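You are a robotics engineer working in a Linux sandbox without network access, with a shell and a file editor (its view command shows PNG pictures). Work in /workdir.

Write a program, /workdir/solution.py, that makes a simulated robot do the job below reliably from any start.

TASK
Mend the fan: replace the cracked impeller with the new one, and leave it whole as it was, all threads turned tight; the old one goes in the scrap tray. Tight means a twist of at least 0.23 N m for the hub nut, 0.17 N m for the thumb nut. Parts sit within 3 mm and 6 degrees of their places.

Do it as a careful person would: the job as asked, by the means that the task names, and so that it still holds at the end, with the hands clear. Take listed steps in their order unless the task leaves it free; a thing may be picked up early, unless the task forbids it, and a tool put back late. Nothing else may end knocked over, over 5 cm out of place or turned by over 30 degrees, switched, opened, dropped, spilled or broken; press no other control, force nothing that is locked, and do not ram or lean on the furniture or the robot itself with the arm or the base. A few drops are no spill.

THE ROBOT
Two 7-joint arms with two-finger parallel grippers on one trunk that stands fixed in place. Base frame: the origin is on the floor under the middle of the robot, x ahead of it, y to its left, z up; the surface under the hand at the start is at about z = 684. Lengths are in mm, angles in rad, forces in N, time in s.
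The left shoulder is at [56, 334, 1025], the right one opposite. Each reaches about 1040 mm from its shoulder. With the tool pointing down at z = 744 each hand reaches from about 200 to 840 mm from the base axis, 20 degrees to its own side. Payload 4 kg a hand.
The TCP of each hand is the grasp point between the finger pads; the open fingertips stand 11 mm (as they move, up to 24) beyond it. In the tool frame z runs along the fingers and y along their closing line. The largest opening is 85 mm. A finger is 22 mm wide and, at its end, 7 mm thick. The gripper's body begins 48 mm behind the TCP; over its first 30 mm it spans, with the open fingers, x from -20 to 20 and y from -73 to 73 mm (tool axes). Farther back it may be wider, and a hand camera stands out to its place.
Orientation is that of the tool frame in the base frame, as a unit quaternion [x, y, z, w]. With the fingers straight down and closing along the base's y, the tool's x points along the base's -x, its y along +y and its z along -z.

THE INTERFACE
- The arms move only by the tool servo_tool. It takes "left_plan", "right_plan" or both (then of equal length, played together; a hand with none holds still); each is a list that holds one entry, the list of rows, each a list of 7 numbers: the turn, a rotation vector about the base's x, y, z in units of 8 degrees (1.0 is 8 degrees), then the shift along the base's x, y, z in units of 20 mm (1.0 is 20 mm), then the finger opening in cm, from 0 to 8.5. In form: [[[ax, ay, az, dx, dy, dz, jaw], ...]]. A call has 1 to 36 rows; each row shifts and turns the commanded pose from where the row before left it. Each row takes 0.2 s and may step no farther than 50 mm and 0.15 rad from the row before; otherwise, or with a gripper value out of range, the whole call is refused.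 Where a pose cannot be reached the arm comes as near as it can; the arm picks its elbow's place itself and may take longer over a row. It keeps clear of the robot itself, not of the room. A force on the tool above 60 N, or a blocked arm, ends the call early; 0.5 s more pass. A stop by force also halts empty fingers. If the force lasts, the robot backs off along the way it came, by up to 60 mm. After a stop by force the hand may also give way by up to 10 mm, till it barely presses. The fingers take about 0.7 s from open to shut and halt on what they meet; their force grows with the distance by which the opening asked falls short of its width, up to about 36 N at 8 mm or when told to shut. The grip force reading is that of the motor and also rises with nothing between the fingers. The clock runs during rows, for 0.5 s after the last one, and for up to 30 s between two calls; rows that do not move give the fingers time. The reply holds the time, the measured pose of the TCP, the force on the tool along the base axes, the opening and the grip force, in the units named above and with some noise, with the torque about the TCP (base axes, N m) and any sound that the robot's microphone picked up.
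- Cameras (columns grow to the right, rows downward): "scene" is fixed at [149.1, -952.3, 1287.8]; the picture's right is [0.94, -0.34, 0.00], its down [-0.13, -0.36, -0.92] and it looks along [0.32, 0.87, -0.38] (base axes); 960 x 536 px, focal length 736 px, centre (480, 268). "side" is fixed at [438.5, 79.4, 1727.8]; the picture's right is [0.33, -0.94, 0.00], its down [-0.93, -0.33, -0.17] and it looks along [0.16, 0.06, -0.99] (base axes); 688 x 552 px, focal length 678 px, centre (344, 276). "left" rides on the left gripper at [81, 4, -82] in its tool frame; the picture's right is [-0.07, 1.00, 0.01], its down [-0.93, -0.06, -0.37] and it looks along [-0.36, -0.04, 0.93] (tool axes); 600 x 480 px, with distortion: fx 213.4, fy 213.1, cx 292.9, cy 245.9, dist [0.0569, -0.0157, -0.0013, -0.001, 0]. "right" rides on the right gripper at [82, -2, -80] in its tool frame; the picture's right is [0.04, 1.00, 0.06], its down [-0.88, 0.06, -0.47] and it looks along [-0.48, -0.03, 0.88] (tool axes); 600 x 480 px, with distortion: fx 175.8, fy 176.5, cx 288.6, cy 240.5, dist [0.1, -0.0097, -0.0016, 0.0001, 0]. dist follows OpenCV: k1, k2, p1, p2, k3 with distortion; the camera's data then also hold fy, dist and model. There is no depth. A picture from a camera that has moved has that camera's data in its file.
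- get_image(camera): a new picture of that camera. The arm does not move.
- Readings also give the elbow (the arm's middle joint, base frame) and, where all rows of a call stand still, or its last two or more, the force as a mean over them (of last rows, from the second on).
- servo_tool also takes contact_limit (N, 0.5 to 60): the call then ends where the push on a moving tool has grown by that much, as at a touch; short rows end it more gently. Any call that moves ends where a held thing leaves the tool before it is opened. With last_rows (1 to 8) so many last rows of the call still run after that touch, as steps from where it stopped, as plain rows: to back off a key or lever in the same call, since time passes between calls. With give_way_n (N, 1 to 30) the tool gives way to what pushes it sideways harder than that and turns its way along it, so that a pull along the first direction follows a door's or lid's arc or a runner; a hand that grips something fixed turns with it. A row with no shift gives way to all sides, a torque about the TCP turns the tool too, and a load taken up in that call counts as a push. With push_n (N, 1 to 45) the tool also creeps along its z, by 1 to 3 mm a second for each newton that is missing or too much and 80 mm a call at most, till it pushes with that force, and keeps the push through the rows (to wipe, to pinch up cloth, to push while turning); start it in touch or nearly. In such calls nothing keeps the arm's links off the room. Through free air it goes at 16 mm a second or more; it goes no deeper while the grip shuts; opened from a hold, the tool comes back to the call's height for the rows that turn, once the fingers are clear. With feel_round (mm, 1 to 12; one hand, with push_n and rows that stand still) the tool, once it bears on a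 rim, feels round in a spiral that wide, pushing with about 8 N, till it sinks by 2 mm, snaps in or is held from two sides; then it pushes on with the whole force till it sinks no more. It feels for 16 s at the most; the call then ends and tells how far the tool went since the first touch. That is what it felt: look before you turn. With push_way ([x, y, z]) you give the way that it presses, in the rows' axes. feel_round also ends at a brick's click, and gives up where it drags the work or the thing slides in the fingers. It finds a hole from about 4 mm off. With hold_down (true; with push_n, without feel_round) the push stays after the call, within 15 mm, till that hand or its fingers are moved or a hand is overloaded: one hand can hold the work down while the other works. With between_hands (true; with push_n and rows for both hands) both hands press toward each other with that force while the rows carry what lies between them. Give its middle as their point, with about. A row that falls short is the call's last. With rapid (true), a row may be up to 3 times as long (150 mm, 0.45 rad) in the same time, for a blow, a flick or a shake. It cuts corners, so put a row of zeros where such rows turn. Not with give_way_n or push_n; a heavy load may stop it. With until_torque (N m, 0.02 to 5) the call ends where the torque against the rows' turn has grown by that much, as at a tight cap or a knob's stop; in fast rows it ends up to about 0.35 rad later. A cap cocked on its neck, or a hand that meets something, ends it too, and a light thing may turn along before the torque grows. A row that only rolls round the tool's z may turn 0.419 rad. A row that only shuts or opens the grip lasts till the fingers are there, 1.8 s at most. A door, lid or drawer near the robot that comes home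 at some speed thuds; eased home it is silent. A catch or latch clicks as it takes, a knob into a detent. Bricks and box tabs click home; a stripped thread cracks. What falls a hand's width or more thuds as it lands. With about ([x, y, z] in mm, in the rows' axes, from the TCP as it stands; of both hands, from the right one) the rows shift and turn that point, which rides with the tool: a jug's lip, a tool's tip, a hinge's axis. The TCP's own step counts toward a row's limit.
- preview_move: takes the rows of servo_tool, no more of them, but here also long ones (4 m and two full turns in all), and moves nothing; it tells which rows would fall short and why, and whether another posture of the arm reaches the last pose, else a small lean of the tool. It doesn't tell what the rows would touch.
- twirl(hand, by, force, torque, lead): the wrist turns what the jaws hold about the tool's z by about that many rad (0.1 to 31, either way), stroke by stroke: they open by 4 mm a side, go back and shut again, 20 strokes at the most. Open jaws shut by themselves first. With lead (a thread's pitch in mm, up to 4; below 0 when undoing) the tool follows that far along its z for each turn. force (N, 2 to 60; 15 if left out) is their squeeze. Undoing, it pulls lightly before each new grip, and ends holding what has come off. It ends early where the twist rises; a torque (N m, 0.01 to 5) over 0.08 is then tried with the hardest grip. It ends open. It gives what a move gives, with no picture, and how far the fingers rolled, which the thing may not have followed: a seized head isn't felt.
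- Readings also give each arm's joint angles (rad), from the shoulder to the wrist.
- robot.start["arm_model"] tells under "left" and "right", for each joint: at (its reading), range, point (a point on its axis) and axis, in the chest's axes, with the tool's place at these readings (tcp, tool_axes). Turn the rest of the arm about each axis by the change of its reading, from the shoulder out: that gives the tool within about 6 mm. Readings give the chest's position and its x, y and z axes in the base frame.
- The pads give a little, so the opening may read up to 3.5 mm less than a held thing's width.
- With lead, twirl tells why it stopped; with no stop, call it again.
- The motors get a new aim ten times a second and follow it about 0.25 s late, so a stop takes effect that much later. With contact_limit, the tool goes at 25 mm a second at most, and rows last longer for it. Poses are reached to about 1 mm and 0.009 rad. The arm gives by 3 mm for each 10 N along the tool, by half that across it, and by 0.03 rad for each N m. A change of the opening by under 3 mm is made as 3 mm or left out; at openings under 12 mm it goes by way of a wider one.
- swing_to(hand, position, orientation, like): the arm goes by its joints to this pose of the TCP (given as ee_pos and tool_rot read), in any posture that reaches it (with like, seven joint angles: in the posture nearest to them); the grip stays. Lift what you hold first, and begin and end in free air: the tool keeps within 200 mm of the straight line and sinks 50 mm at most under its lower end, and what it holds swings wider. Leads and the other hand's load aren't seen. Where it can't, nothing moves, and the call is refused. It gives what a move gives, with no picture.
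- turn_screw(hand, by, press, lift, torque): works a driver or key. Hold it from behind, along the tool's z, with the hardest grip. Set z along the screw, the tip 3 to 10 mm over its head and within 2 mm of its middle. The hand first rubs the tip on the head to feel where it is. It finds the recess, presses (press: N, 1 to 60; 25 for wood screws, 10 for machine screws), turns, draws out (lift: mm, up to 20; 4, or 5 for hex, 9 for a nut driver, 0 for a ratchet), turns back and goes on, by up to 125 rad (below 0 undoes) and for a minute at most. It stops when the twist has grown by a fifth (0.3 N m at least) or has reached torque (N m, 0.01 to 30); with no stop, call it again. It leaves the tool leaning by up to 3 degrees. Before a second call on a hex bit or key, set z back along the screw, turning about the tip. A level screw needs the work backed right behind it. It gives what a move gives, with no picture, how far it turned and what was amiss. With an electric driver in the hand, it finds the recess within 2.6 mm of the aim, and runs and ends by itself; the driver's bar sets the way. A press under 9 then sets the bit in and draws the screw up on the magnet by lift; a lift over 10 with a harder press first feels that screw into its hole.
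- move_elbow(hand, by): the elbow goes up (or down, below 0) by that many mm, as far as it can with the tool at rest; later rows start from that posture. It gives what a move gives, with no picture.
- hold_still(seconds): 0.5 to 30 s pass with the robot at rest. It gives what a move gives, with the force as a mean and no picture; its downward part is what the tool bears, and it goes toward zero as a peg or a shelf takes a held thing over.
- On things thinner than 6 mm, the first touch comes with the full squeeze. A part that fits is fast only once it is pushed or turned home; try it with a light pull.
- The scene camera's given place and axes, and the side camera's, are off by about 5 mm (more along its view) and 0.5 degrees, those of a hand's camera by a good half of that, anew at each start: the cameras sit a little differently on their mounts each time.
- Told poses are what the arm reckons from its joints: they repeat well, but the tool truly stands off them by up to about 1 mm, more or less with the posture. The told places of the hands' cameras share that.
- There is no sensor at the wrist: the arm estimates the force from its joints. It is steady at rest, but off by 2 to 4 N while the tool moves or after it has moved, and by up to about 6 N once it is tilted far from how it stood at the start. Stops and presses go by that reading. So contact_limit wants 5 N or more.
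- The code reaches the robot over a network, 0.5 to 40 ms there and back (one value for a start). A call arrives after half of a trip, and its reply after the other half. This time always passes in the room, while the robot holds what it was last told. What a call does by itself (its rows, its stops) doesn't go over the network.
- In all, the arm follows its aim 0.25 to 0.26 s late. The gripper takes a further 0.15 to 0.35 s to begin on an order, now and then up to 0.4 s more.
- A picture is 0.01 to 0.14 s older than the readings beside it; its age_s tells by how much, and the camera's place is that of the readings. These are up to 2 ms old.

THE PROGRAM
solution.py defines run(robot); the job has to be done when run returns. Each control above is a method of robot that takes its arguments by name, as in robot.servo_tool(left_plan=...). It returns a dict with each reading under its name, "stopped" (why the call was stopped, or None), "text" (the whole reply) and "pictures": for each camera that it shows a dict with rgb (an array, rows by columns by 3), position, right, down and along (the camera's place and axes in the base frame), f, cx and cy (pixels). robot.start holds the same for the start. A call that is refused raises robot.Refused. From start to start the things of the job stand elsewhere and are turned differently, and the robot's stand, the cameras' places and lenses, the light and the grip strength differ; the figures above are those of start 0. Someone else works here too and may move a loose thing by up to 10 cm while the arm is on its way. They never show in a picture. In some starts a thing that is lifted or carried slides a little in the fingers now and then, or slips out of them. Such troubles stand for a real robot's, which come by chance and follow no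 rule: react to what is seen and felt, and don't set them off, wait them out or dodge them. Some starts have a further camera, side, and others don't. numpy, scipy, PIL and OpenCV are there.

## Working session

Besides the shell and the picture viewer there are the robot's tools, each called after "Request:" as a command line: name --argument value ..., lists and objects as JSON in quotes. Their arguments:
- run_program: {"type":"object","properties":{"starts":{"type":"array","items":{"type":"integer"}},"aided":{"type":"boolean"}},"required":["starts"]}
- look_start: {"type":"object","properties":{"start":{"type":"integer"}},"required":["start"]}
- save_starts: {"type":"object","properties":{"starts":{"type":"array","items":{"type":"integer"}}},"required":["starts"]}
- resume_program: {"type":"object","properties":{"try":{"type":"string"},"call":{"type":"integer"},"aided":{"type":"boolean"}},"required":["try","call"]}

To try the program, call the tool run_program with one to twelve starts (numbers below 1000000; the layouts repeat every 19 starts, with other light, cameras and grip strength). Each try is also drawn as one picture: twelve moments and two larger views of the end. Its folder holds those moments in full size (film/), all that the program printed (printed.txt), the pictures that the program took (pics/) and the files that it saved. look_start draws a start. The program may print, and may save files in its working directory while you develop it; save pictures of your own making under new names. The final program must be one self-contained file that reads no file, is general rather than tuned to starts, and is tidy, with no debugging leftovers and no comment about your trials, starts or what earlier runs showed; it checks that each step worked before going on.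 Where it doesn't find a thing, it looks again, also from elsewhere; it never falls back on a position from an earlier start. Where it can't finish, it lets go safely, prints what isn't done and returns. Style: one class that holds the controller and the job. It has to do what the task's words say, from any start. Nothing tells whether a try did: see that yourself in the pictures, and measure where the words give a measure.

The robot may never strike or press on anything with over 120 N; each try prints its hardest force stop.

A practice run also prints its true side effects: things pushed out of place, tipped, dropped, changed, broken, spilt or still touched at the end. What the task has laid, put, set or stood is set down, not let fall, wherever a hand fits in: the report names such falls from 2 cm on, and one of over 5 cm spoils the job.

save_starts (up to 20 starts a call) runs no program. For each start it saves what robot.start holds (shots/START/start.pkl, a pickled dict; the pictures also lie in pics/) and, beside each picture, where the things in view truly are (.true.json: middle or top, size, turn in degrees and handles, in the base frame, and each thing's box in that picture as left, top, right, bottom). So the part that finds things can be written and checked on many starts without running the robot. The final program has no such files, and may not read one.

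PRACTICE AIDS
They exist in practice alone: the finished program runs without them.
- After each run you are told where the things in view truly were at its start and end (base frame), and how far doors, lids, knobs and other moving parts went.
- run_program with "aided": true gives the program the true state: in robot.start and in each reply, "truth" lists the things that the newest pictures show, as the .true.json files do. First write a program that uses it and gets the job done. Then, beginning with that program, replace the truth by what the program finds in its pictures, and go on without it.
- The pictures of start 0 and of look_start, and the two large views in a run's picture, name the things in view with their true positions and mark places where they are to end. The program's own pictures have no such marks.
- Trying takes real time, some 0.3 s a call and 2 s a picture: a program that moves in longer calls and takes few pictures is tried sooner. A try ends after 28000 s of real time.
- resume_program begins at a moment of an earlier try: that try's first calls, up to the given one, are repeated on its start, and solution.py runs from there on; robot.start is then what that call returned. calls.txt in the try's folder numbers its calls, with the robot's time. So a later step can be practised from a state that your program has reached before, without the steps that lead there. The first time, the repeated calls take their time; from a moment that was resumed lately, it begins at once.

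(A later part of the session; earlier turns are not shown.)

```bash
cd /workdir && wc -l src/*.py && cat src/0_head.py src/1_motion.py
```

```text
   57 src/0_head.py
  219 src/1_motion.py
  170 src/2_vision.py
  407 src/3_survey.py
  453 src/4_job.py
 1306 total
"""Mends an extractor fan: strips it, swaps its impeller and builds it up again.

Lengths are in mm and angles in rad. The fingers point straight down, so a pose of a hand is a
position and a yaw. The position of a part is the middle of its foot.
"""
from contextlib import suppress
from types import SimpleNamespace as Record

import cv2
import numpy as np
from scipy import ndimage
from scipy.optimize import least_squares
from scipy.spatial.transform import Rotation

# The fan's proportions, for a disc 150 wide whose knob ends 125 above the table; widths and
# heights are scaled to the fan that is found.
#   rings: round edges as (radius, height, 1 if the part lies inside the edge else -1)
#   likeness: least share of its outline that has to show for it to count as found
#   grip: width of the round boss it is held by, and height of the fingertips over its foot
#   seat: height of its foot over the table when fitted; perch: top of the pin it goes onto
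#   marks: count, angle, half width and (radius, height) points of what shows its yaw
#   thread: height at which a nut's thread takes; torque: twist it is tightened to
DISC = dict(
    colour="white", radius=75.0, height=77.5, rings=[(75.0, 55.4, 1)], grip=(27.4, 63.5),
    likeness=0.6, seat=47.6, perch=58.6,
    marks=(4, np.pi / 4, 5.5, [(62.2, 4.0), (62.2, 10.0), (62.2, 16.0)]))
GUARD = dict(
    colour="grey", radius=77.0, height=36.5, grip=(24.0, 26.5), seat=62.0, perch=78.0,
    rings=[(49.7, 3.5, 1), (44.5, 2.0, -1), (12.0, 36.5, 1)], likeness=0.4,
    marks=(2, 0.0, 10.1, [(55.0, 3.0), (59.0, 3.0), (72.0, 3.0)]))
THUMB_NUT = dict(
    colour="brass", radius=10.6, height=13.6, rings=[(10.6, 13.0, 1)], grip=(21.4, 2.0),
    likeness=0.7, seat=65.5, perch=78.0, marks=None, thread=72.0, torque=0.27, fenced=2.5)
HUB_NUT = dict(
    colour="red", radius=11.4, height=15.0, rings=[(11.4, 10.0, 1)], grip=(22.7, 2.5),
    likeness=0.7, seat=64.9, perch=74.0, marks=None, thread=71.0, torque=0.34)
IMPELLER = dict(
    radius=43.0, height=23.7, rings=[(43.0, 8.0, 1)], grip=(29.0, 16.5), seat=41.1, perch=74.0,
    likeness=0.45, marks=(7, 0.175, 10.0, [(30.0, 8.0), (36.0, 8.0)]))
TRAY = dict(colour="red", radius=84.0, height=27.4, sides=(114.0, 128.0), floor=3.3,
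            likeness=0.45, marks=None)
STUD_RADIUS = 65.8
HOUSING = (((98, 72), 15), ((79, 68), 48), ((77, 50), 79))
PITCH = 1.1
HUES = {"red": (1, 23), "brass": (43, 19), "brown": (40, 18), "blue": (217, 32)}

SIDES = {"left": 1, "right": -1}
SHOULDER = np.array([60.0, 330.0, 1025.0])
WRIST_HEIGHT = 310.0
WRIST_REACH = 724.0
WRIST_FOLD = 265.0
TRUNK_CLEARANCE = 220.0
TIPPING_SPAN = 538.0
HALF_STROKE = 2.7
PULLING_POSTURES = ((0.0, 0, 0.0), (0.65, 0, 0.0), (0.8, -150, 0.3))
CELL = 4.0
TRIES = 5


def up(height):
    return np.array([0.0, 0.0, height])


def heading(angle):
    return np.stack([np.cos(angle), np.sin(angle), np.zeros_like(angle)], -1)


def wrap(angle, period=2 * np.pi):
    return (angle + period / 2) % period - period / 2


def apart(a, b):
    """Distance as seen from above."""
    return np.linalg.norm(np.asarray(a)[..., :2] - np.asarray(b)[..., :2], axis=-1)


def at_height(point, height):
    return np.array([point[0], point[1], height])


def pointing_down(yaw, pitch=0.0):
    return Rotation.from_euler("ZY", [yaw, pitch]).as_matrix() @ np.diag([-1.0, 1.0, -1.0])


def fingertip(opening):
    """How far the fingertips stand beyond the TCP at this opening."""
    return np.sqrt(57.15 ** 2 - (opening / 2 - 5.2) ** 2) - 32.95


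def grid(centre, half, cell):
    """A level square of points; its first index runs along x and its second along y."""
    steps = np.arange(-int(half / cell), int(half / cell) + 1) * cell
    x, y = np.meshgrid(steps, steps, indexing="ij")
    return np.stack([x, y, np.zeros_like(x)], -1) + centre


def require(condition, complaint):
    if not condition:
        raise RuntimeError(complaint)


class FanRepair:
    """The controller of both arms, and the job."""

    def __init__(self, robot):
        self.robot = robot
        self.reply = robot.start
        self.arms = [Record(name=name, side=side, shoulder=SHOULDER * [1, side, 1], pitch=0.0,
                            jaw=85.0, trim=np.zeros(6), casts=[]) for name, side in SIDES.items()]
        for self.arm in self.arms:
            self.adopt_pose()
        self.disc = self.new_part("front disc", DISC)
        self.guard = self.new_part("guard", GUARD)
        self.thumb_nuts = [self.new_part("thumb nut", THUMB_NUT) for _ in range(2)]
        self.hub_nut = self.new_part("hub nut", HUB_NUT)
        self.old = self.new_part("cracked impeller", dict(IMPELLER, colour="brown"))
        self.new = self.new_part("new impeller", dict(IMPELLER, colour="blue"), "table")
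        self.tray = self.new_part("scrap tray", TRAY, "table")
        self.parts = [self.disc, self.guard, *self.thumb_nuts, self.hub_nut, self.old, self.new,
                      self.tray]
        self.held = None
        self.last_sound = ""
        self.fan = self.worker = self.relay = None
        self.fan_yaw = -np.pi / 2
        self.table = None
        self.wide = self.tall = 1.0

    @staticmethod
    def new_part(name, shape, where="fan"):
        state = dict(pos=None, home=None, arm=None, yaw=0.0, thread=None, wound=0.0, fenced=0.0,
                     fallen=False, tilted=False, shows_bore=False)
        return Record(name=name, where=where, **{**state, **shape})

    # ---- readings ----

    def read(self, key):
        return np.array(self.reply[f"{self.arm.name}_{key}"], float)

    def tool_axes(self):
        return Rotation.from_quat(self.read("tool_rot")).as_matrix()

    def tool_yaw(self):
        """The measured yaw, counted on through whole turns as the wrist is wound."""
        axes = self.tool_axes()
        rough = self.easy_yaw(self.read("ee_pos")) - self.arm.side * self.read("joint angles")[6]
        return rough + wrap(np.arctan2(-axes[0, 1], axes[1, 1]) - rough)

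    def adopt_pose(self):
        """Takes the measured pose for the commanded one, as the robot does after some stops."""
        arm = self.arm
        arm.aim, arm.yaw = self.read("ee_pos"), self.tool_yaw()
        wanted = pointing_down(arm.yaw, arm.pitch)
        arm.lean = Rotation.from_matrix(wanted @ self.tool_axes().T).as_rotvec()

    # ---- reach ----

    @staticmethod
    def slack(arm, points):
        """How much farther the arm could stretch with its TCP at these points."""
        return WRIST_REACH - np.linalg.norm(points + up(WRIST_HEIGHT) - arm.shoulder, axis=-1)

    def within_reach(self, pos):
        """The nearest point at the same height that the working arm can reach."""
        pos = np.maximum(pos, [TRUNK_CLEARANCE, -np.inf, -np.inf])
        out = pos + up(WRIST_HEIGHT) - self.arm.shoulder
        span = np.hypot(out[0], out[1])
        allowed = np.clip(span, WRIST_FOLD, np.sqrt(WRIST_REACH ** 2 - out[2] ** 2))
        return pos + at_height(out, 0.0) * (allowed / span - 1)

    def above(self, pos, height):
        """The point over a position at a height, or as high as the working arm gets there."""
        rise = np.sqrt(max(WRIST_REACH ** 2 - apart(pos, self.arm.shoulder) ** 2, 0.0))
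        return at_height(pos, max(pos[2], min(height, SHOULDER[2] + rise - WRIST_HEIGHT)))

    def easy_yaw(self, pos):
        """The yaw that leaves the wrist in the middle of its range at this position."""
        out = pos - self.arm.shoulder
        return np.pi + np.arctan2(out[1], out[0])

    # ---- motion ----

    def play(self, rows, **options):
        """Plays rows of (turn, shift) and tells why they were cut short, if they were."""
        arm = self.arm
        plan = [[*map(float, np.degrees(turn) / 8), *map(float, shift / 20), float(arm.jaw / 10)]
                for turn, shift in rows]
        for first in range(0, len(plan), 36):
            self.reply = self.robot.servo_tool(
                **{f"{arm.name}_plan": [plan[first:first + 36]]}, **options)
            self.last_sound = self.reply.get("heard") or self.last_sound
            if self.reply["stopped"]:
                return self.reply["stopped"]
            if "out of reach" in self.reply["text"]:
                self.adopt_pose()
                raise RuntimeError(f"a pose is out of the {arm.name} arm's reach")
        return None

    def move(self, pos=None, yaw=None, step=40.0, rest=0, **options):
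        """Goes straight to a pose. A stop is an error unless the options ask for one."""
        arm = self.arm
        pos = arm.aim if pos is None else pos
        yaw = arm.yaw if yaw is None else yaw
        start, shift, turn = arm.aim, (pos - arm.aim).round(3), yaw - arm.yaw
        turn_step = 0.4 if not shift[:2].any() and abs(shift[2]) < 1.2 * abs(turn) else 0.14
        count = int(np.ceil(max(np.linalg.norm(shift) / step, abs(turn) / turn_step, 1)))
        leans = int(np.ceil(np.linalg.norm(arm.lean) / 0.06))
        rows = [(arm.lean / leans, up(0)) for _ in range(leans)]
        rows += [(up(turn / count), shift / count)] * count + [(up(0), up(0))] * rest
        arm.aim, arm.yaw, arm.lean = pos, yaw, np.zeros(3)
        stop = self.play(rows, **options)
        if stop and "on the row's line" in self.reply["text"] and shift.any() and not turn:
            arm.aim = start + shift * ((self.read("ee_pos") - start) @ shift) / (shift @ shift)
        elif stop:
            self.adopt_pose()
        require(options or not stop, f"the {arm.name} arm was stopped: {stop}")
        return stop

    def follow(self, points, twists=0.0):
        """Goes through points that lie close together, at the present yaw plus these twists."""
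        twists = np.broadcast_to(twists, len(points))
        rows = zip(map(up, np.diff(twists, prepend=0)), np.diff([self.arm.aim, *points], axis=0))
        self.arm.aim, self.arm.yaw = points[-1], self.arm.yaw + twists[-1]
        stop = self.play(list(rows))
        if stop:
            self.adopt_pose()
        require(not stop, f"the {self.arm.name} arm was stopped: {stop}")

    def settle(self, pos, yaw, play=0.35):
        """Goes to a pose and works off what the arm falls short of it."""
        self.move(pos, yaw)
        for gain in (0.9, 0.6, 0.5, 0.5):
            miss, twist = at_height(pos - self.read("ee_pos"), 0.0), yaw - self.tool_yaw()
            tilt = np.linalg.norm(self.tool_axes()[:, 2] - pointing_down(yaw, self.arm.pitch)[:, 2])
            if max(np.linalg.norm(miss), 65 * abs(twist), 35 * tilt) < play:
                break
            self.adopt_pose()
            self.move(self.arm.aim + gain * miss, self.arm.yaw + gain * twist)
        self.arm.aim, self.arm.yaw = at_height(pos, self.read("ee_pos")[2]), yaw

    def pitch_to(self, pitch):
        """Leans the hand about its TCP, with the wrist toward the robot."""
        self.arm.pitch = pitch
        self.adopt_pose()
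        self.move()

    def swing_home(self, height):
        """Swings the arm to a place before its shoulder, with elbow up and wrist in mid range."""
        arm, joints = self.arm, abs(self.read("joint angles"))
        joints[::2] = 0.2 * arm.side, 0.0, 0.0, 0.0
        self.reply = self.robot.swing_to(
            hand=arm.name, position=[430.0, arm.side * 270.0, float(height)], like=joints.tolist(),
            orientation=Rotation.from_matrix(pointing_down(np.pi)).as_quat().tolist())
        arm.pitch = 0.0
        self.adopt_pose()
        require(not self.reply["stopped"], f"the {arm.name} arm was stopped on its way")

    def shift_elbow(self, rise):
        if rise:
            self.reply = self.robot.move_elbow(hand=self.arm.name, by=rise)

    def touch(self, height, force=6.0):
        """Sinks slowly to a height, or till the tool meets something; tells whether it did.

        The force reading drifts, so a touch counts only if it is felt twice at one place.
        """
        felt = np.inf
        while self.move(at_height(self.arm.aim, height), step=2.0, contact_limit=force):
            if self.read("ee_pos")[2] > felt - 1:
                return True
            felt = self.read("ee_pos")[2]
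        return False

    def set_jaw(self, opening):
        self.arm.jaw = opening
        self.move()
        return float(self.read("width"))
```

```bash
cd /workdir && cat src/2_vision.py src/3_survey.py
```

```text
    # ---- seeing ----

    def new_view(self, picture):
        """A picture of the working arm's camera, white-balanced on the table that fills it."""
        rgb = picture["rgb"].astype(np.float32)
        upper = rgb[:len(rgb) // 2:3, ::3].reshape(-1, 3)
        self.arm.casts.append(np.median(upper / (upper.mean(1, keepdims=True) + 0.1), 0))
        rgb /= np.median(self.arm.casts, 0)
        return Record(
            arm=self.arm, rgb=rgb, lens=picture, dark=np.percentile(upper, 35), maps={},
            eye=np.array(picture["position"], float), jaw=float(self.read("width")),
            axes=np.array([picture[key] for key in ("right", "down", "along")], float).T,
            tcp=self.read("ee_pos"), tool=self.tool_axes(),
            load=self.held.radius * self.wide + 4 if self.held else 0.0)

    def look(self):
        """Lets the arm come to rest and takes a picture."""
        self.move(rest=1)
        return self.new_view(self.robot.get_image(camera=self.arm.name)["pictures"][self.arm.name])

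    @staticmethod
    def pixels(view, points):
        """Where points appear in a picture, with the camera's mounting error trimmed out."""
        trim, lens = view.arm.trim, view.lens
        axes = Rotation.from_rotvec(view.tool @ trim[3:] / 100).as_matrix() @ view.axes
        rays = (points - view.eye - view.tool @ trim[:3]) @ axes
        depth = np.maximum(rays[..., 2], 1.0)
        x, y = rays[..., 0] / depth, rays[..., 1] / depth
        k1, k2, p1, p2, k3 = lens.get("dist", np.zeros(5))
        r2 = np.minimum(x * x + y * y, 3.0)
        gain = 1 + r2 * (k1 + r2 * (k2 + r2 * k3))
        column = lens["f"] * (x * gain + 2 * p1 * x * y + p2 * (r2 + 2 * x * x))
        row = lens.get("fy", lens["f"]) * (y * gain + 2 * p2 * x * y + p1 * (r2 + 2 * y * y))
        return np.stack([column + lens["cx"], row + lens["cy"]], -1)

    def sample(self, view, image, points):
        """An image's values at points, and which of the points the hand and its load let show."""
        pixels = self.pixels(view, points)
        seen = np.all((pixels > 3) & (pixels < np.array(image.shape[::-1]) - 4), -1)
        eye, local = (view.eye - view.tcp) @ view.tool, (points - view.tcp) @ view.tool
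        for across in (17.0, 0.0, -15.0):
            share = (eye[0] - across) / np.maximum(eye[0] - local[..., 0], 1e-3)
            cut = eye + share[..., None] * (local - eye)
            back, aside = fingertip(view.jaw) + 4 - cut[..., 2], abs(cut[..., 1]) - view.jaw / 2
            seen &= ~((share < 1) & (back > 0) & (aside < 14 + 0.6 * back)
                      & ((aside > -3) | (back > 55)))
        share = (25 - eye[2]) / np.maximum(local[..., 2] - eye[2], 1e-3)
        seen &= apart(eye + share[..., None] * (local - eye), [0, 0]) >= view.load
        return ndimage.map_coordinates(image, [pixels[..., 1], pixels[..., 0]], order=1), seen

    @staticmethod
    def colour_map(view, colour):
        """How strongly each pixel shows a colour; a thing of that colour stands out by about 1."""
        if colour not in view.maps:
            low, high = view.rgb.min(2), view.rgb.max(2)
            if colour in ("white", "grey"):
                strength = low / (view.dark * (1.5 if colour == "white" else 0.7))
            else:
                middle, spread = HUES[colour]
                hue = cv2.cvtColor(view.rgb / 255, cv2.COLOR_RGB2HSV)[..., 0]
                match = np.clip((spread - abs(wrap(hue - middle, 360))) / 8 + 0.5, 0, 1)
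                strength = match * (high - low) / view.dark
            view.maps[colour] = strength.astype(np.float32)
        return view.maps[colour]

    def vote(self, views, colour, rings, centre, half, cell):
        """The place near a centre where round edges fit best, and the share of them that shows."""
        places = grid(centre, half + rings[0][0], cell)
        total = weight = 0.0
        for radius, height, sign in rings:
            offsets = grid(np.zeros(3), radius + 3 * cell, cell)
            distance = np.linalg.norm(offsets, axis=-1) + 1e-6
            ring = np.exp(-0.5 * ((distance - radius) / (0.7 * cell)) ** 2)
            ring /= ring.sum()
            for view in views:
                image, seen = self.sample(view, self.colour_map(view, colour), places + up(height))
                slopes = np.gradient(ndimage.gaussian_filter(image.astype(float), 0.8))
                for axis, slope in enumerate(slopes):
                    total -= cv2.filter2D(seen * slope / np.hypot(np.hypot(*slopes), 0.06), -1,
                                          sign * ring * offsets[..., axis] / distance,
                                          borderType=cv2.BORDER_CONSTANT)
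                weight += cv2.filter2D(seen.astype(float), -1, ring)
        score = total / np.maximum(weight, 0.5 * len(rings) * len(views))
        score[apart(places, centre) > half] = 0
        best = np.unravel_index(score.argmax(), score.shape)
        return places[best], score[best]

    @staticmethod
    def outline(rings, centre, scale):
        """Points on round edges, and the way from each toward the background."""
        outward = heading(np.arange(60) * np.pi / 30)
        points = [centre + up(height) + outward * radius * scale for radius, height, _ in rings]
        return np.vstack(points), np.vstack([outward * sign for _, _, sign in rings])

    def find_edges(self, view, colour, points, outward, span):
        """The sharpest fall of a colour within a span of each point, and which ones are clear."""
        steps = np.linspace(-span - 3, span + 3, 81)
        lines = points[:, None] + steps[:, None] * outward[:, None]
        values, seen = self.sample(view, self.colour_map(view, colour), lines)
        step = steps[1] - steps[0]
        fall = -ndimage.gaussian_filter1d(values, 0.8 / step, axis=1, order=1) / step
        best = np.where(abs(steps) <= span, fall, -np.inf).argmax(1)
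        each = np.arange(len(best))
        before, peak, after = (fall[each, best + k] for k in (-1, 0, 1))
        clear = seen.all(1) & (peak > 0.04) & (peak >= before) & (peak >= after)
        return lines[each, best], clear

    def fit(self, views, colour, rings, centre, free_height=False, trim=False):
        """Fits round edges closely; gives their centre and scale. It can trim the camera too."""
        arm = views[0].arm
        guess = np.r_[centre, 1.0, arm.trim]
        free = np.r_[True, True, free_height, True, [trim] * 6]

        def misses(values, edges):
            guess[free] = values
            arm.trim = guess[4:].copy()
            points = self.outline(rings, guess[:3], guess[3])[0]
            found = [((self.pixels(view, points[clear]) - pixels) * normals).sum(1)
                     for view, clear, pixels, normals in edges]
            return np.concatenate(found + [guess[4:] / [6, 6, 6, 1, 1, 1], [guess[3] - 1]])

        for span in (max(0.13 * rings[0][0], 3.0), 3.0, 2.0):
            points, outward = self.outline(rings, guess[:3], guess[3])
            edges = []
            for view in views:
                found, clear = self.find_edges(view, colour, points, outward, span)
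                pixels = self.pixels(view, found[clear])
                along = self.pixels(view, (found + np.cross(outward, up(0.3)))[clear]) - pixels
                normals = along[:, ::-1] * [1, -1] / np.linalg.norm(along, axis=1, keepdims=True)
                edges.append((view, clear, pixels, normals))
            result = least_squares(misses, guess[free], args=(edges,), loss="cauchy",
                                   f_scale=span / 5, x_scale="jac")
            misses(result.x, edges)
        return guess[:3].copy(), guess[3]

    def rings(self, part):
        return [(radius * self.wide, height * self.tall, sign)
                for radius, height, sign in part.rings]

    def find_yaw(self, views, part):
        """The yaw, nearest to the known one, at which a part's legs, ears or blades show."""
        count, angle, half_width, marks = part.marks
        yaws = part.yaw + np.linspace(-np.pi, np.pi, 721) / count
        ways = (yaws + angle)[:, None, None] + np.arange(count)[:, None] * 2 * np.pi / count
        aside = np.linspace(-2, 2, 40)
        score = 0.0
        for view in views:
            for radius, height in marks:
                spread = heading(ways) * radius + heading(ways + np.pi / 2) * (
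                    half_width * aside[:, None])
                points = part.pos + up(height * self.tall) + spread * self.wide
                values, seen = self.sample(view, self.colour_map(view, part.colour), points)
                if part is self.disc:
                    rim, level, _ = self.rings(part)[0]
                    share = (level - height * self.tall) / (view.eye - points)[..., 2:]
                    seen &= apart(points + share * (view.eye - points), part.pos) > rim + 3
                score += (seen.all(2) * (values * np.sign(1 - abs(aside))).sum(2)).sum(1)
        return yaws[ndimage.gaussian_filter1d(score, 3, mode="wrap").argmax()]

    def bare_table(self, view, places):
        """Which of a grid's places show as bare table, and which are in view at all."""
        grey = cv2.GaussianBlur(view.rgb.mean(2), (0, 0), 1.0)
        tint = np.ptp(cv2.GaussianBlur(view.rgb, (0, 0), 1.5), axis=2)
        slope = np.hypot(*np.gradient(grey))
        bare = (tint < 0.3 * grey) & (slope < 0.07 * grey + 1) & (grey < 1.85 * view.dark)
        values, seen = self.sample(view, bare.astype(np.float32), places)
        patches = ndimage.label(ndimage.binary_opening(seen & (values > 0.5)))[0]
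        sizes = np.bincount(patches.ravel(), minlength=2)[1:]
        return patches == sizes.argmax() + 1, seen

    # ---- getting about ----

    def gap(self, points, half_sides):
        """How far points lie outside a rectangle about the fan's axis."""
        local = abs((points - self.fan) @ pointing_down(self.fan_yaw))[..., :2]
        return np.linalg.norm(np.maximum(local - np.multiply(half_sides, self.wide), 0), axis=-1)

    def skyline(self, points, girth):
        """How high things stand within a girth of each point; it slopes down beyond them."""
        things = [(self.gap(points, half_sides), height) for half_sides, height in HOUSING]
        for part in self.parts:
            radius = part.radius * self.wide
            if part.where == "fan":
                things.append((apart(points, self.fan) - radius, part.seat + part.height))
            elif part.where == "table" and part.pos is not None:
                things.append((apart(points, part.pos) - radius, part.height))
        heights = [height * self.tall - 1.5 * np.maximum(gap - girth, 0) for gap, height in things]
        return self.table + np.maximum(np.max(heights, 0), 0)

    def rise_to(self, height):
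        """Goes up to a height, drawing in if the arm is too short for that."""
        start = self.arm.aim
        for point in (self.above(start, height), self.within_reach(at_height(start, height))):
            if point[2] > self.arm.aim[2] + 1:
                self.move(point)

    def safe_height(self, points):
        """The heights of the TCP at which the hand and its load clear everything at these points."""
        hang = -self.held.offset[2] if self.held else fingertip(10.0)
        return self.skyline(points, 70) + 14 + hang

    def travel(self, pos, yaw):
        """Takes the hand to a pose, high enough to clear what stands on the way."""
        way = np.linspace(self.arm.aim, pos, 40)
        height = max(self.safe_height(way).max(), way[:, 2].min())
        self.rise_to(height)
        spans = apart(way, self.arm.shoulder)
        if spans.min() < WRIST_FOLD - 15:
            self.move(self.within_reach(at_height(way[spans.argmin()], self.arm.aim[2])))
        self.move(self.within_reach(at_height(pos, max(height, pos[2]))), yaw)
        for level in (height, self.safe_height(pos)):
            if self.above(pos, level)[2] < self.arm.aim[2] - 0.1:
                self.move(self.above(pos, level), step=25.0)
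        if pos[2] < self.arm.aim[2] - 0.1:
            require(not self.move(pos, step=5.0, contact_limit=20), "the hand met something")

    def carry(self, place, yaw):
        """Takes the held part over a place, keeping it low so that it cannot fall far."""
        part, end = self.held, place - self.lever(yaw)
        way = np.linspace(self.arm.aim, end, int(apart(self.arm.aim, end) / 22) + 2)
        way[:, 2] = self.skyline(way, max(part.radius * self.wide, 22) + 12) + 13 - part.offset[2]
        self.rise_to(way[0, 2])
        if way[0, 2] < way[-1, 2]:
            self.move(yaw=yaw)
        way[:, 2] = np.maximum(way[:, 2], self.arm.aim[2] - 33 * np.arange(len(way)))
        self.follow([self.within_reach(point) for point in way[1:]])
        self.move(self.above(end, self.arm.aim[2]), yaw)

    def look_at(self, point, distance, radius=0.0, twist=0.0):
        """Looks down on a point from a distance, with a circle of this radius in the picture."""
        eye, sight = self.arm.camera
        beyond = max(0.0, radius + 12 - distance * np.tan(sight))
        yaw = self.easy_yaw(point) + twist
        pos = self.within_reach(point + up(distance) - pointing_down(yaw) @ (eye - [beyond, 0, 0]))
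        pos[2] = max(pos[2], self.safe_height(pos))
        self.travel(self.within_reach(pos), yaw)
        if not self.held:
            self.arm.jaw = 85.0
        return self.look()

    def use(self, arm):
        """Makes this the working arm, after drawing the other one out of its way."""
        if arm is not self.arm:
            self.withdraw()
            self.arm = arm

    def untangle(self):
        """Takes the empty hand up and brings the arm back into its usual posture."""
        height = self.table + 235
        with suppress(RuntimeError):
            self.move(self.above(self.arm.aim, self.arm.aim[2] + 35), step=10.0)
        with suppress(RuntimeError):
            self.pitch_to(0.0)
        with suppress(RuntimeError):
            self.rise_to(height)
        require(self.arm.aim[2] > height - 40, f"the {self.arm.name} arm cannot rise")
        self.swing_home(height + 40)

    def withdraw(self):
        rest = np.array([340.0, self.arm.side * 470.0, self.table + 300])
        self.travel(rest, self.easy_yaw(rest))

    # ---- taking stock ----

    def survey(self):
        """Pictures of the table from both hands, which end with their wrists in mid range."""
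        views = []
        height = max(arm.aim[2] for arm in self.arms)
        for arm in sorted(self.arms, key=lambda arm: arm.side * arm.aim[1]):
            self.arm = arm
            view = self.look()
            along = view.axes[:, 2] @ view.tool
            sight = np.arctan(0.9 * view.lens["cy"] / view.lens["f"]) + np.arcsin(along[0])
            arm.camera = (view.eye - view.tcp) @ view.tool, sight
            self.swing_home(height)
            views += [view, self.look(), self.look_ahead()]
        return views
< truncated lines 279-296 >
... * scale
            require(shift, "the fan is nowhere to be seen")
            for self.arm in self.arms:
                self.move(self.within_reach(self.arm.aim + np.multiply(shift, [1, self.arm.side, 1])))
                views += [self.look(), self.look_ahead()]

    def feel_height(self, point, doubt):
        """The height of the surface near a point, as the shut fingertips feel it."""
        tip = fingertip(0.0)
        self.rise_to(point[2] + tip + doubt)
        self.set_jaw(0.0)
        self.travel(point + up(tip + doubt), self.clear_yaw(point))
        require(self.touch(point[2] + tip - doubt), "the fingers felt nothing under them")
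        height = self.read("ee_pos")[2] - tip
        self.move(self.arm.aim + up(12))
        return height

    def map_table(self, views):
        """Notes where the table is bare, apart from the loose things that lie on it."""
        self.places = grid([520.0, 0.0, self.table], 600, CELL)[50:-50]
        bare = np.any([self.bare_table(view, self.places)[0] for view in views], 0)
        for part in (self.new, self.tray):
            if part.pos is not None:
                bare |= apart(self.places, part.pos) < part.radius * self.wide + 18
        self.open_room = ndimage.distance_transform_edt(ndimage.binary_closing(bare)) * CELL

    def take_stock(self):
        """Finds the fan and the loose things, trims the camera and feels the heights."""
        views = self.survey()
        rim, radius = self.find_fan(views)
        disc, rim_height = self.disc, self.disc.seat + self.disc.rings[0][1]
        self.wide = self.tall = radius / disc.radius
        self.fan, self.table = rim, rim[2] - rim_height * self.tall
        self.arm, self.worker = sorted(self.arms, key=lambda arm: self.slack(arm, rim))
        for part in self.parts:
            part.arm = self.worker
        self.use(self.worker)
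        close = [self.look_at(rim, distance, radius, twist)
                 for distance, twist in ((240, 0.0), (200, -1.7), (165, 0.0), (200, 1.7))]
        rim, scale = self.fit(close, "white", [(radius, 0.0, 1)], rim, True, trim=True)
        knob = self.feel_height(rim + up(22 * self.tall), 14)
        self.table = knob - 125 * self.tall
        self.map_table(views + close)
        self.table = self.feel_height(self.free_spot(self.hub_nut, [self.worker]), 30)
        self.tall = (knob - self.table) / (disc.seat + disc.height)
        rim, rescale = self.fit(close, "white", [(radius * scale, 0.0, 1)],
                                at_height(rim, self.table + rim_height * self.tall), trim=True)
        self.wide = radius * scale * rescale / disc.radius
        self.fan = at_height(rim, self.table)
        disc.pos = disc.home = self.fan + up(disc.seat * self.tall)
        views += close
        for part in (self.tray, self.new):
            part.pos = self.spot(views, part, self.fan, 560)
            if part.pos is None:
                self.locate(part)
        self.map_table(views)
        if min(self.leeway(self.worker, part.pos) for part in (self.tray, self.new)) < 15:
            self.relay = self.free_spot(self.new, self.arms)

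    def measure_studs(self):
        """Finds the thumb nuts, and by them the fan's yaw and the home of every part."""
        self.use(self.worker)
        level = self.fan + up(THUMB_NUT["seat"] * self.tall)
        pair = Record(pos=level, yaw=self.fan_yaw, colour="brass",
                      marks=(2, 0.0, THUMB_NUT["radius"], [(STUD_RADIUS, THUMB_NUT["height"])]))
        yaw = self.find_yaw([self.look_at(level, 200, 80)], pair)
        for nut, side in zip(self.thumb_nuts, (1, -1)):
            stud = level + side * STUD_RADIUS * self.wide * heading(yaw)
            require(self.pinpoint(nut, stud), "a thumb nut is not on its stud")
            nut.home = nut.pos
        first, second = (nut.pos for nut in self.thumb_nuts)
        require(apart((first + second) / 2, self.fan) < 3, "the studs do not match the disc")
        self.fan = at_height((first + second) / 2, self.table)
        self.fan_yaw = np.arctan2(*(first - second)[1::-1])
        for nut in self.thumb_nuts:
            nut.arm = self.arm_for(nut.home)
            if nut.arm is not self.worker:
                self.use(nut.arm)
                require(self.pinpoint(nut, nut.home), "a thumb nut is not on its stud")
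                nut.home = nut.pos
        for part in (self.disc, self.guard, self.hub_nut, self.old, self.new):
            part.home = self.fan + up(part.seat * self.tall)
            part.yaw += self.fan_yaw
            if part.where == "fan":
                part.pos = part.home

    # ---- finding loose things ----

    def loose_parts(self):
        return [part for part in self.parts if part.where == "table" and part.pos is not None]

    def spot(self, views, part, centre, half, margin=0.0):
        """Where a part stands near a centre in these views, or None."""
        if part is self.tray:
            pos, score = self.vote_for_tray(views, centre, half)
        elif part.fallen and part.thread:
            return self.spot_fallen(views[0], part, centre, half)
        else:
            pos, score = self.vote(views, part.colour, self.rings(part), centre, half,
                                   max(1.5, half / 150))
        return pos if score > part.likeness + margin else None

    def spot_fallen(self, view, nut, centre, half):
        """Where a nut lies on any face, or None; notes what its shape and its bore tell of that."""
        places = grid(centre + up(12), half + 25, 1.0)
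        tint = self.colour_map(view, nut.colour) * view.dark / (view.rgb.max(2) + 10)
        values, seen = self.sample(view, cv2.GaussianBlur(tint, (0, 0), 0.7), places)
        shown = seen & (values > 0.24) & (self.gap(places, HOUSING[1][0]) > 0)
        for other in (self.tray,) if nut is self.hub_nut else (*self.thumb_nuts, self.old):
            if other is not nut:
                shown &= apart(places, other.pos) > other.radius * self.wide + 2
        labels, count = ndimage.label(
            ndimage.binary_opening(ndimage.binary_fill_holes(shown), iterations=3))
        blobs = [labels == label + 1 for label in range(count)]
        blobs = [blob for blob in blobs if blob.sum() > 150
                 and np.ptp(places[blob], axis=0).max() < 36
                 and apart(places[blob].mean(0), centre) < half + 8]
        if not blobs:
            return None
        blob = min(blobs, key=lambda blob: apart(places[blob].mean(0), centre))
        middle, core = places[blob].mean(0), places[ndimage.binary_erosion(blob, iterations=2)]
        light = self.sample(view, view.rgb.max(2), core)[0]
        bore = core[light < 0.45 * np.median(light)] - middle
        spread, axes = np.linalg.eigh(np.cov(places[blob][:, :2].T))
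        axis, nut.tilted = axes[:, 0], spread[1] > 1.4 * spread[0]
        nut.shows_bore = len(bore) > 3
        if nut.shows_bore and not nut.tilted:
            axis = bore.mean(0)
            nut.tilted = np.linalg.norm(axis) > 2.5
        nut.yaw = np.arctan2(axis[1], axis[0])
        return at_height(middle, self.table)

    def vote_for_tray(self, views, centre, half):
        """The place near a centre where the tray's outline holds the most red, and how much."""
        places = grid(centre, half + 100, CELL)
        red = np.zeros(places.shape[:2])
        count = np.zeros_like(red)
        for view in views:
            values, seen = self.sample(view, self.colour_map(view, "red"),
                                       places + up(self.tray.height * self.tall))
            red += seen * np.clip(values * 5 - 2.5, -1, 1)
            count += seen
        offsets = grid(np.zeros(3), 100, CELL) / self.wide
        scores = []
        for yaw in np.arange(18) * np.pi / 18:
            inside = np.all(abs(offsets @ pointing_down(yaw))[..., :2] * 2 < self.tray.sides, -1)
            scores.append(cv2.filter2D(red / np.maximum(count, 1), -1, inside / inside.sum()))
        score = ndimage.gaussian_filter(np.max(scores, 0), 1.0)
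        score[apart(places, centre) > half] = 0
        best = np.unravel_index(score.argmax(), score.shape)
        return places[best], score[best]

    def look_at_legs(self, disc):
        """Pictures from round the disc, each with a leg showing under its rim."""
        views = []
        for way in disc.yaw + disc.marks[1] + np.arange(4) * np.pi / 2:
            stand = disc.pos + 165 * heading(way)
            if stand[0] > TRUNK_CLEARANCE + 50:
                twist = wrap(way + np.pi / 2 - self.easy_yaw(stand), np.pi)
                views.append(self.look_at(stand, 200, twist=twist))
        return views

    def trim_camera(self, part, guess):
        """Finds how far the camera sits off its given place, by turning the hand over a part."""
        top = guess + up(part.height * self.tall)
        views = [self.look_at(top, 170, part.radius, twist) for twist in (-1.6, 1.6)]
        found = [self.spot([view], part, guess, 25) for view in views]
        require(all(pos is not None for pos in found), f"the {part.name} went out of sight")
        first, second = (self.fit([view], part.colour, self.rings(part), pos)[0]
                         for view, pos in zip(views, found))
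        turned = (views[0].tool - views[1].tool)[:2, :2]
        self.arm.trim[:2] = np.linalg.solve(turned, (second - first)[:2])

    def pinpoint(self, part, guess):
        """Measures a part's place from straight above a guess; tells whether it was there."""
        if part.where == "table" and not self.held and self.leeway(self.arm, guess) < 0:
            self.use(self.arm_for(guess))
        radius = part.radius * self.wide
        top = guess + up(part.height * self.tall)
        views = [self.look_at(top, 220 if part is self.tray else 135 + radius / 2, radius)]
        pos = self.spot(views, part, guess, 25)
        if pos is None:
            return False
        if part is not self.tray and not (part.fallen and part.thread):
            if not self.arm.trim.any():
                self.trim_camera(part, pos)
                return self.pinpoint(part, pos)
            pos = self.fit(views, part.colour, self.rings(part), pos)[0]
        part.pos = pos
        if part is self.disc:
            views = self.look_at_legs(part)
        if part.marks:
            part.yaw = self.find_yaw(views, part)
        return True

    def look_round(self, point):
        """Looks at the table round a point and notes which loose things have been moved."""
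        if not self.held and self.leeway(self.arm, point) < -100:
            self.use(self.arm_for(point))
        view = self.look_at(point, 280, 120)
        known = self.loose_parts()
        for part in known:
            if part is not self.old and self.spot([view], part, part.pos, 15) is None:
                pos = self.spot([view], part, part.pos, 125, margin=0.18)
                if pos is not None and self.gap(pos, HOUSING[0][0]) > part.radius / 2 and all(
                        apart(pos, other.pos) > 18 for other in known if other is not part):
                    part.pos = pos
        return view

    def locate(self, part):
        """Finds a loose part where it last was, or round that place, or anywhere on the table."""
        if part.pos is not None:
            self.look_round(part.pos)
            if self.pinpoint(part, part.pos):
                return
        centre = self.fan if part.pos is None else part.pos
        stands = [centre] + [centre + 120 * heading(way) for way in np.arange(1, 5) * np.pi / 2]
        stands += [np.array([x, y, self.table]) for y in (-380, -130, 130, 380) for x in (420, 650)]
        for stand in stands:
            stand = np.minimum(stand, [self.fan[0] + 90, np.inf, np.inf])
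            guess = self.spot([self.look_round(stand)], part, stand, 180)
            if guess is not None and self.pinpoint(part, guess):
                return
        raise RuntimeError(f"the {part.name} is nowhere to be seen")

    # ---- room on the table ----

    def room(self, points, least_height=0.0, ignore=None):
        """How far points lie from anything on the table that is at least so high."""
        cells = np.moveaxis(points[..., :2] - self.places[0, 0, :2], -1, 0) / CELL
        room = ndimage.map_coordinates(self.open_room, cells, order=1)
        for part in self.loose_parts():
            if part is not ignore and part.height >= least_height:
                room = np.minimum(room, apart(points, part.pos) - part.radius * self.wide)
        return np.minimum(room, self.gap(points, HOUSING[0][0]))

    def clear_yaw(self, pos):
        """A yaw that keeps the gripper's body and its camera off tall things at a position."""
        if apart(pos, self.fan) < 80 * self.wide:
            return self.easy_yaw(pos)
        twists = np.linspace(-2.4, 2.4, 25)
        yaws = self.easy_yaw(pos) + twists
        cost = 3 * abs(twists)
        for way, out, girth in ((np.pi, 85, 45), (np.pi / 2, 50, 25), (-np.pi / 2, 50, 25)):
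            cost += np.maximum(girth - self.room(pos + out * heading(yaws + way), 50), 0)
        return yaws[cost.argmin()]

    def leeway(self, arm, points):
        """How far places on the table lie inside the area that an arm works in."""
        return np.min([self.slack(arm, points + up(90)), apart(points, arm.shoulder) - WRIST_FOLD,
                       arm.side * points[..., 1] + 220], 0)

    def arm_for(self, pos, leeway=0.0):
        """The arm that works on the fan if it reaches a place, or else the one that reaches best."""
        if self.leeway(self.worker, pos) > leeway:
            return self.worker
        return max(self.arms, key=lambda arm: self.leeway(arm, pos))

    def free_spot(self, part, arms):
        """The place nearest to a part's home with room for it and for the hands of these arms."""
        places = self.places
        room = self.room(places, ignore=part)
        if self.relay is not None and len(arms) == 1:
            room = np.minimum(room, apart(places, self.relay) - self.new.radius * self.wide)
        spares = [room - part.radius * self.wide - 34, self.room(places, 50, part) - 80]
        spares += [self.leeway(arm, places) - 40 for arm in arms]
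        if part.fallen:
            spares += [spares[1] - 70, 12 - 3 * abs(apart(places, arms[0].shoulder) - TIPPING_SPAN)]
        behind = np.maximum(places[..., 0] - self.fan[0], 0)
        home = self.fan if part.home is None else part.home
        cost = apart(places, home) + behind - 20 * np.minimum(np.min(spares, 0), 0)
        return places[np.unravel_index(cost.argmin(), cost.shape)]

    def checked_spot(self, part, arms):
        """A free spot that is still free after a fresh look at it."""
        spot = self.free_spot(part, arms)
        for _ in range(4):
            self.look_round(spot)
            seen, spot = spot, self.free_spot(part, arms)
            if apart(seen, spot) < 30:
                break
        return spot
```

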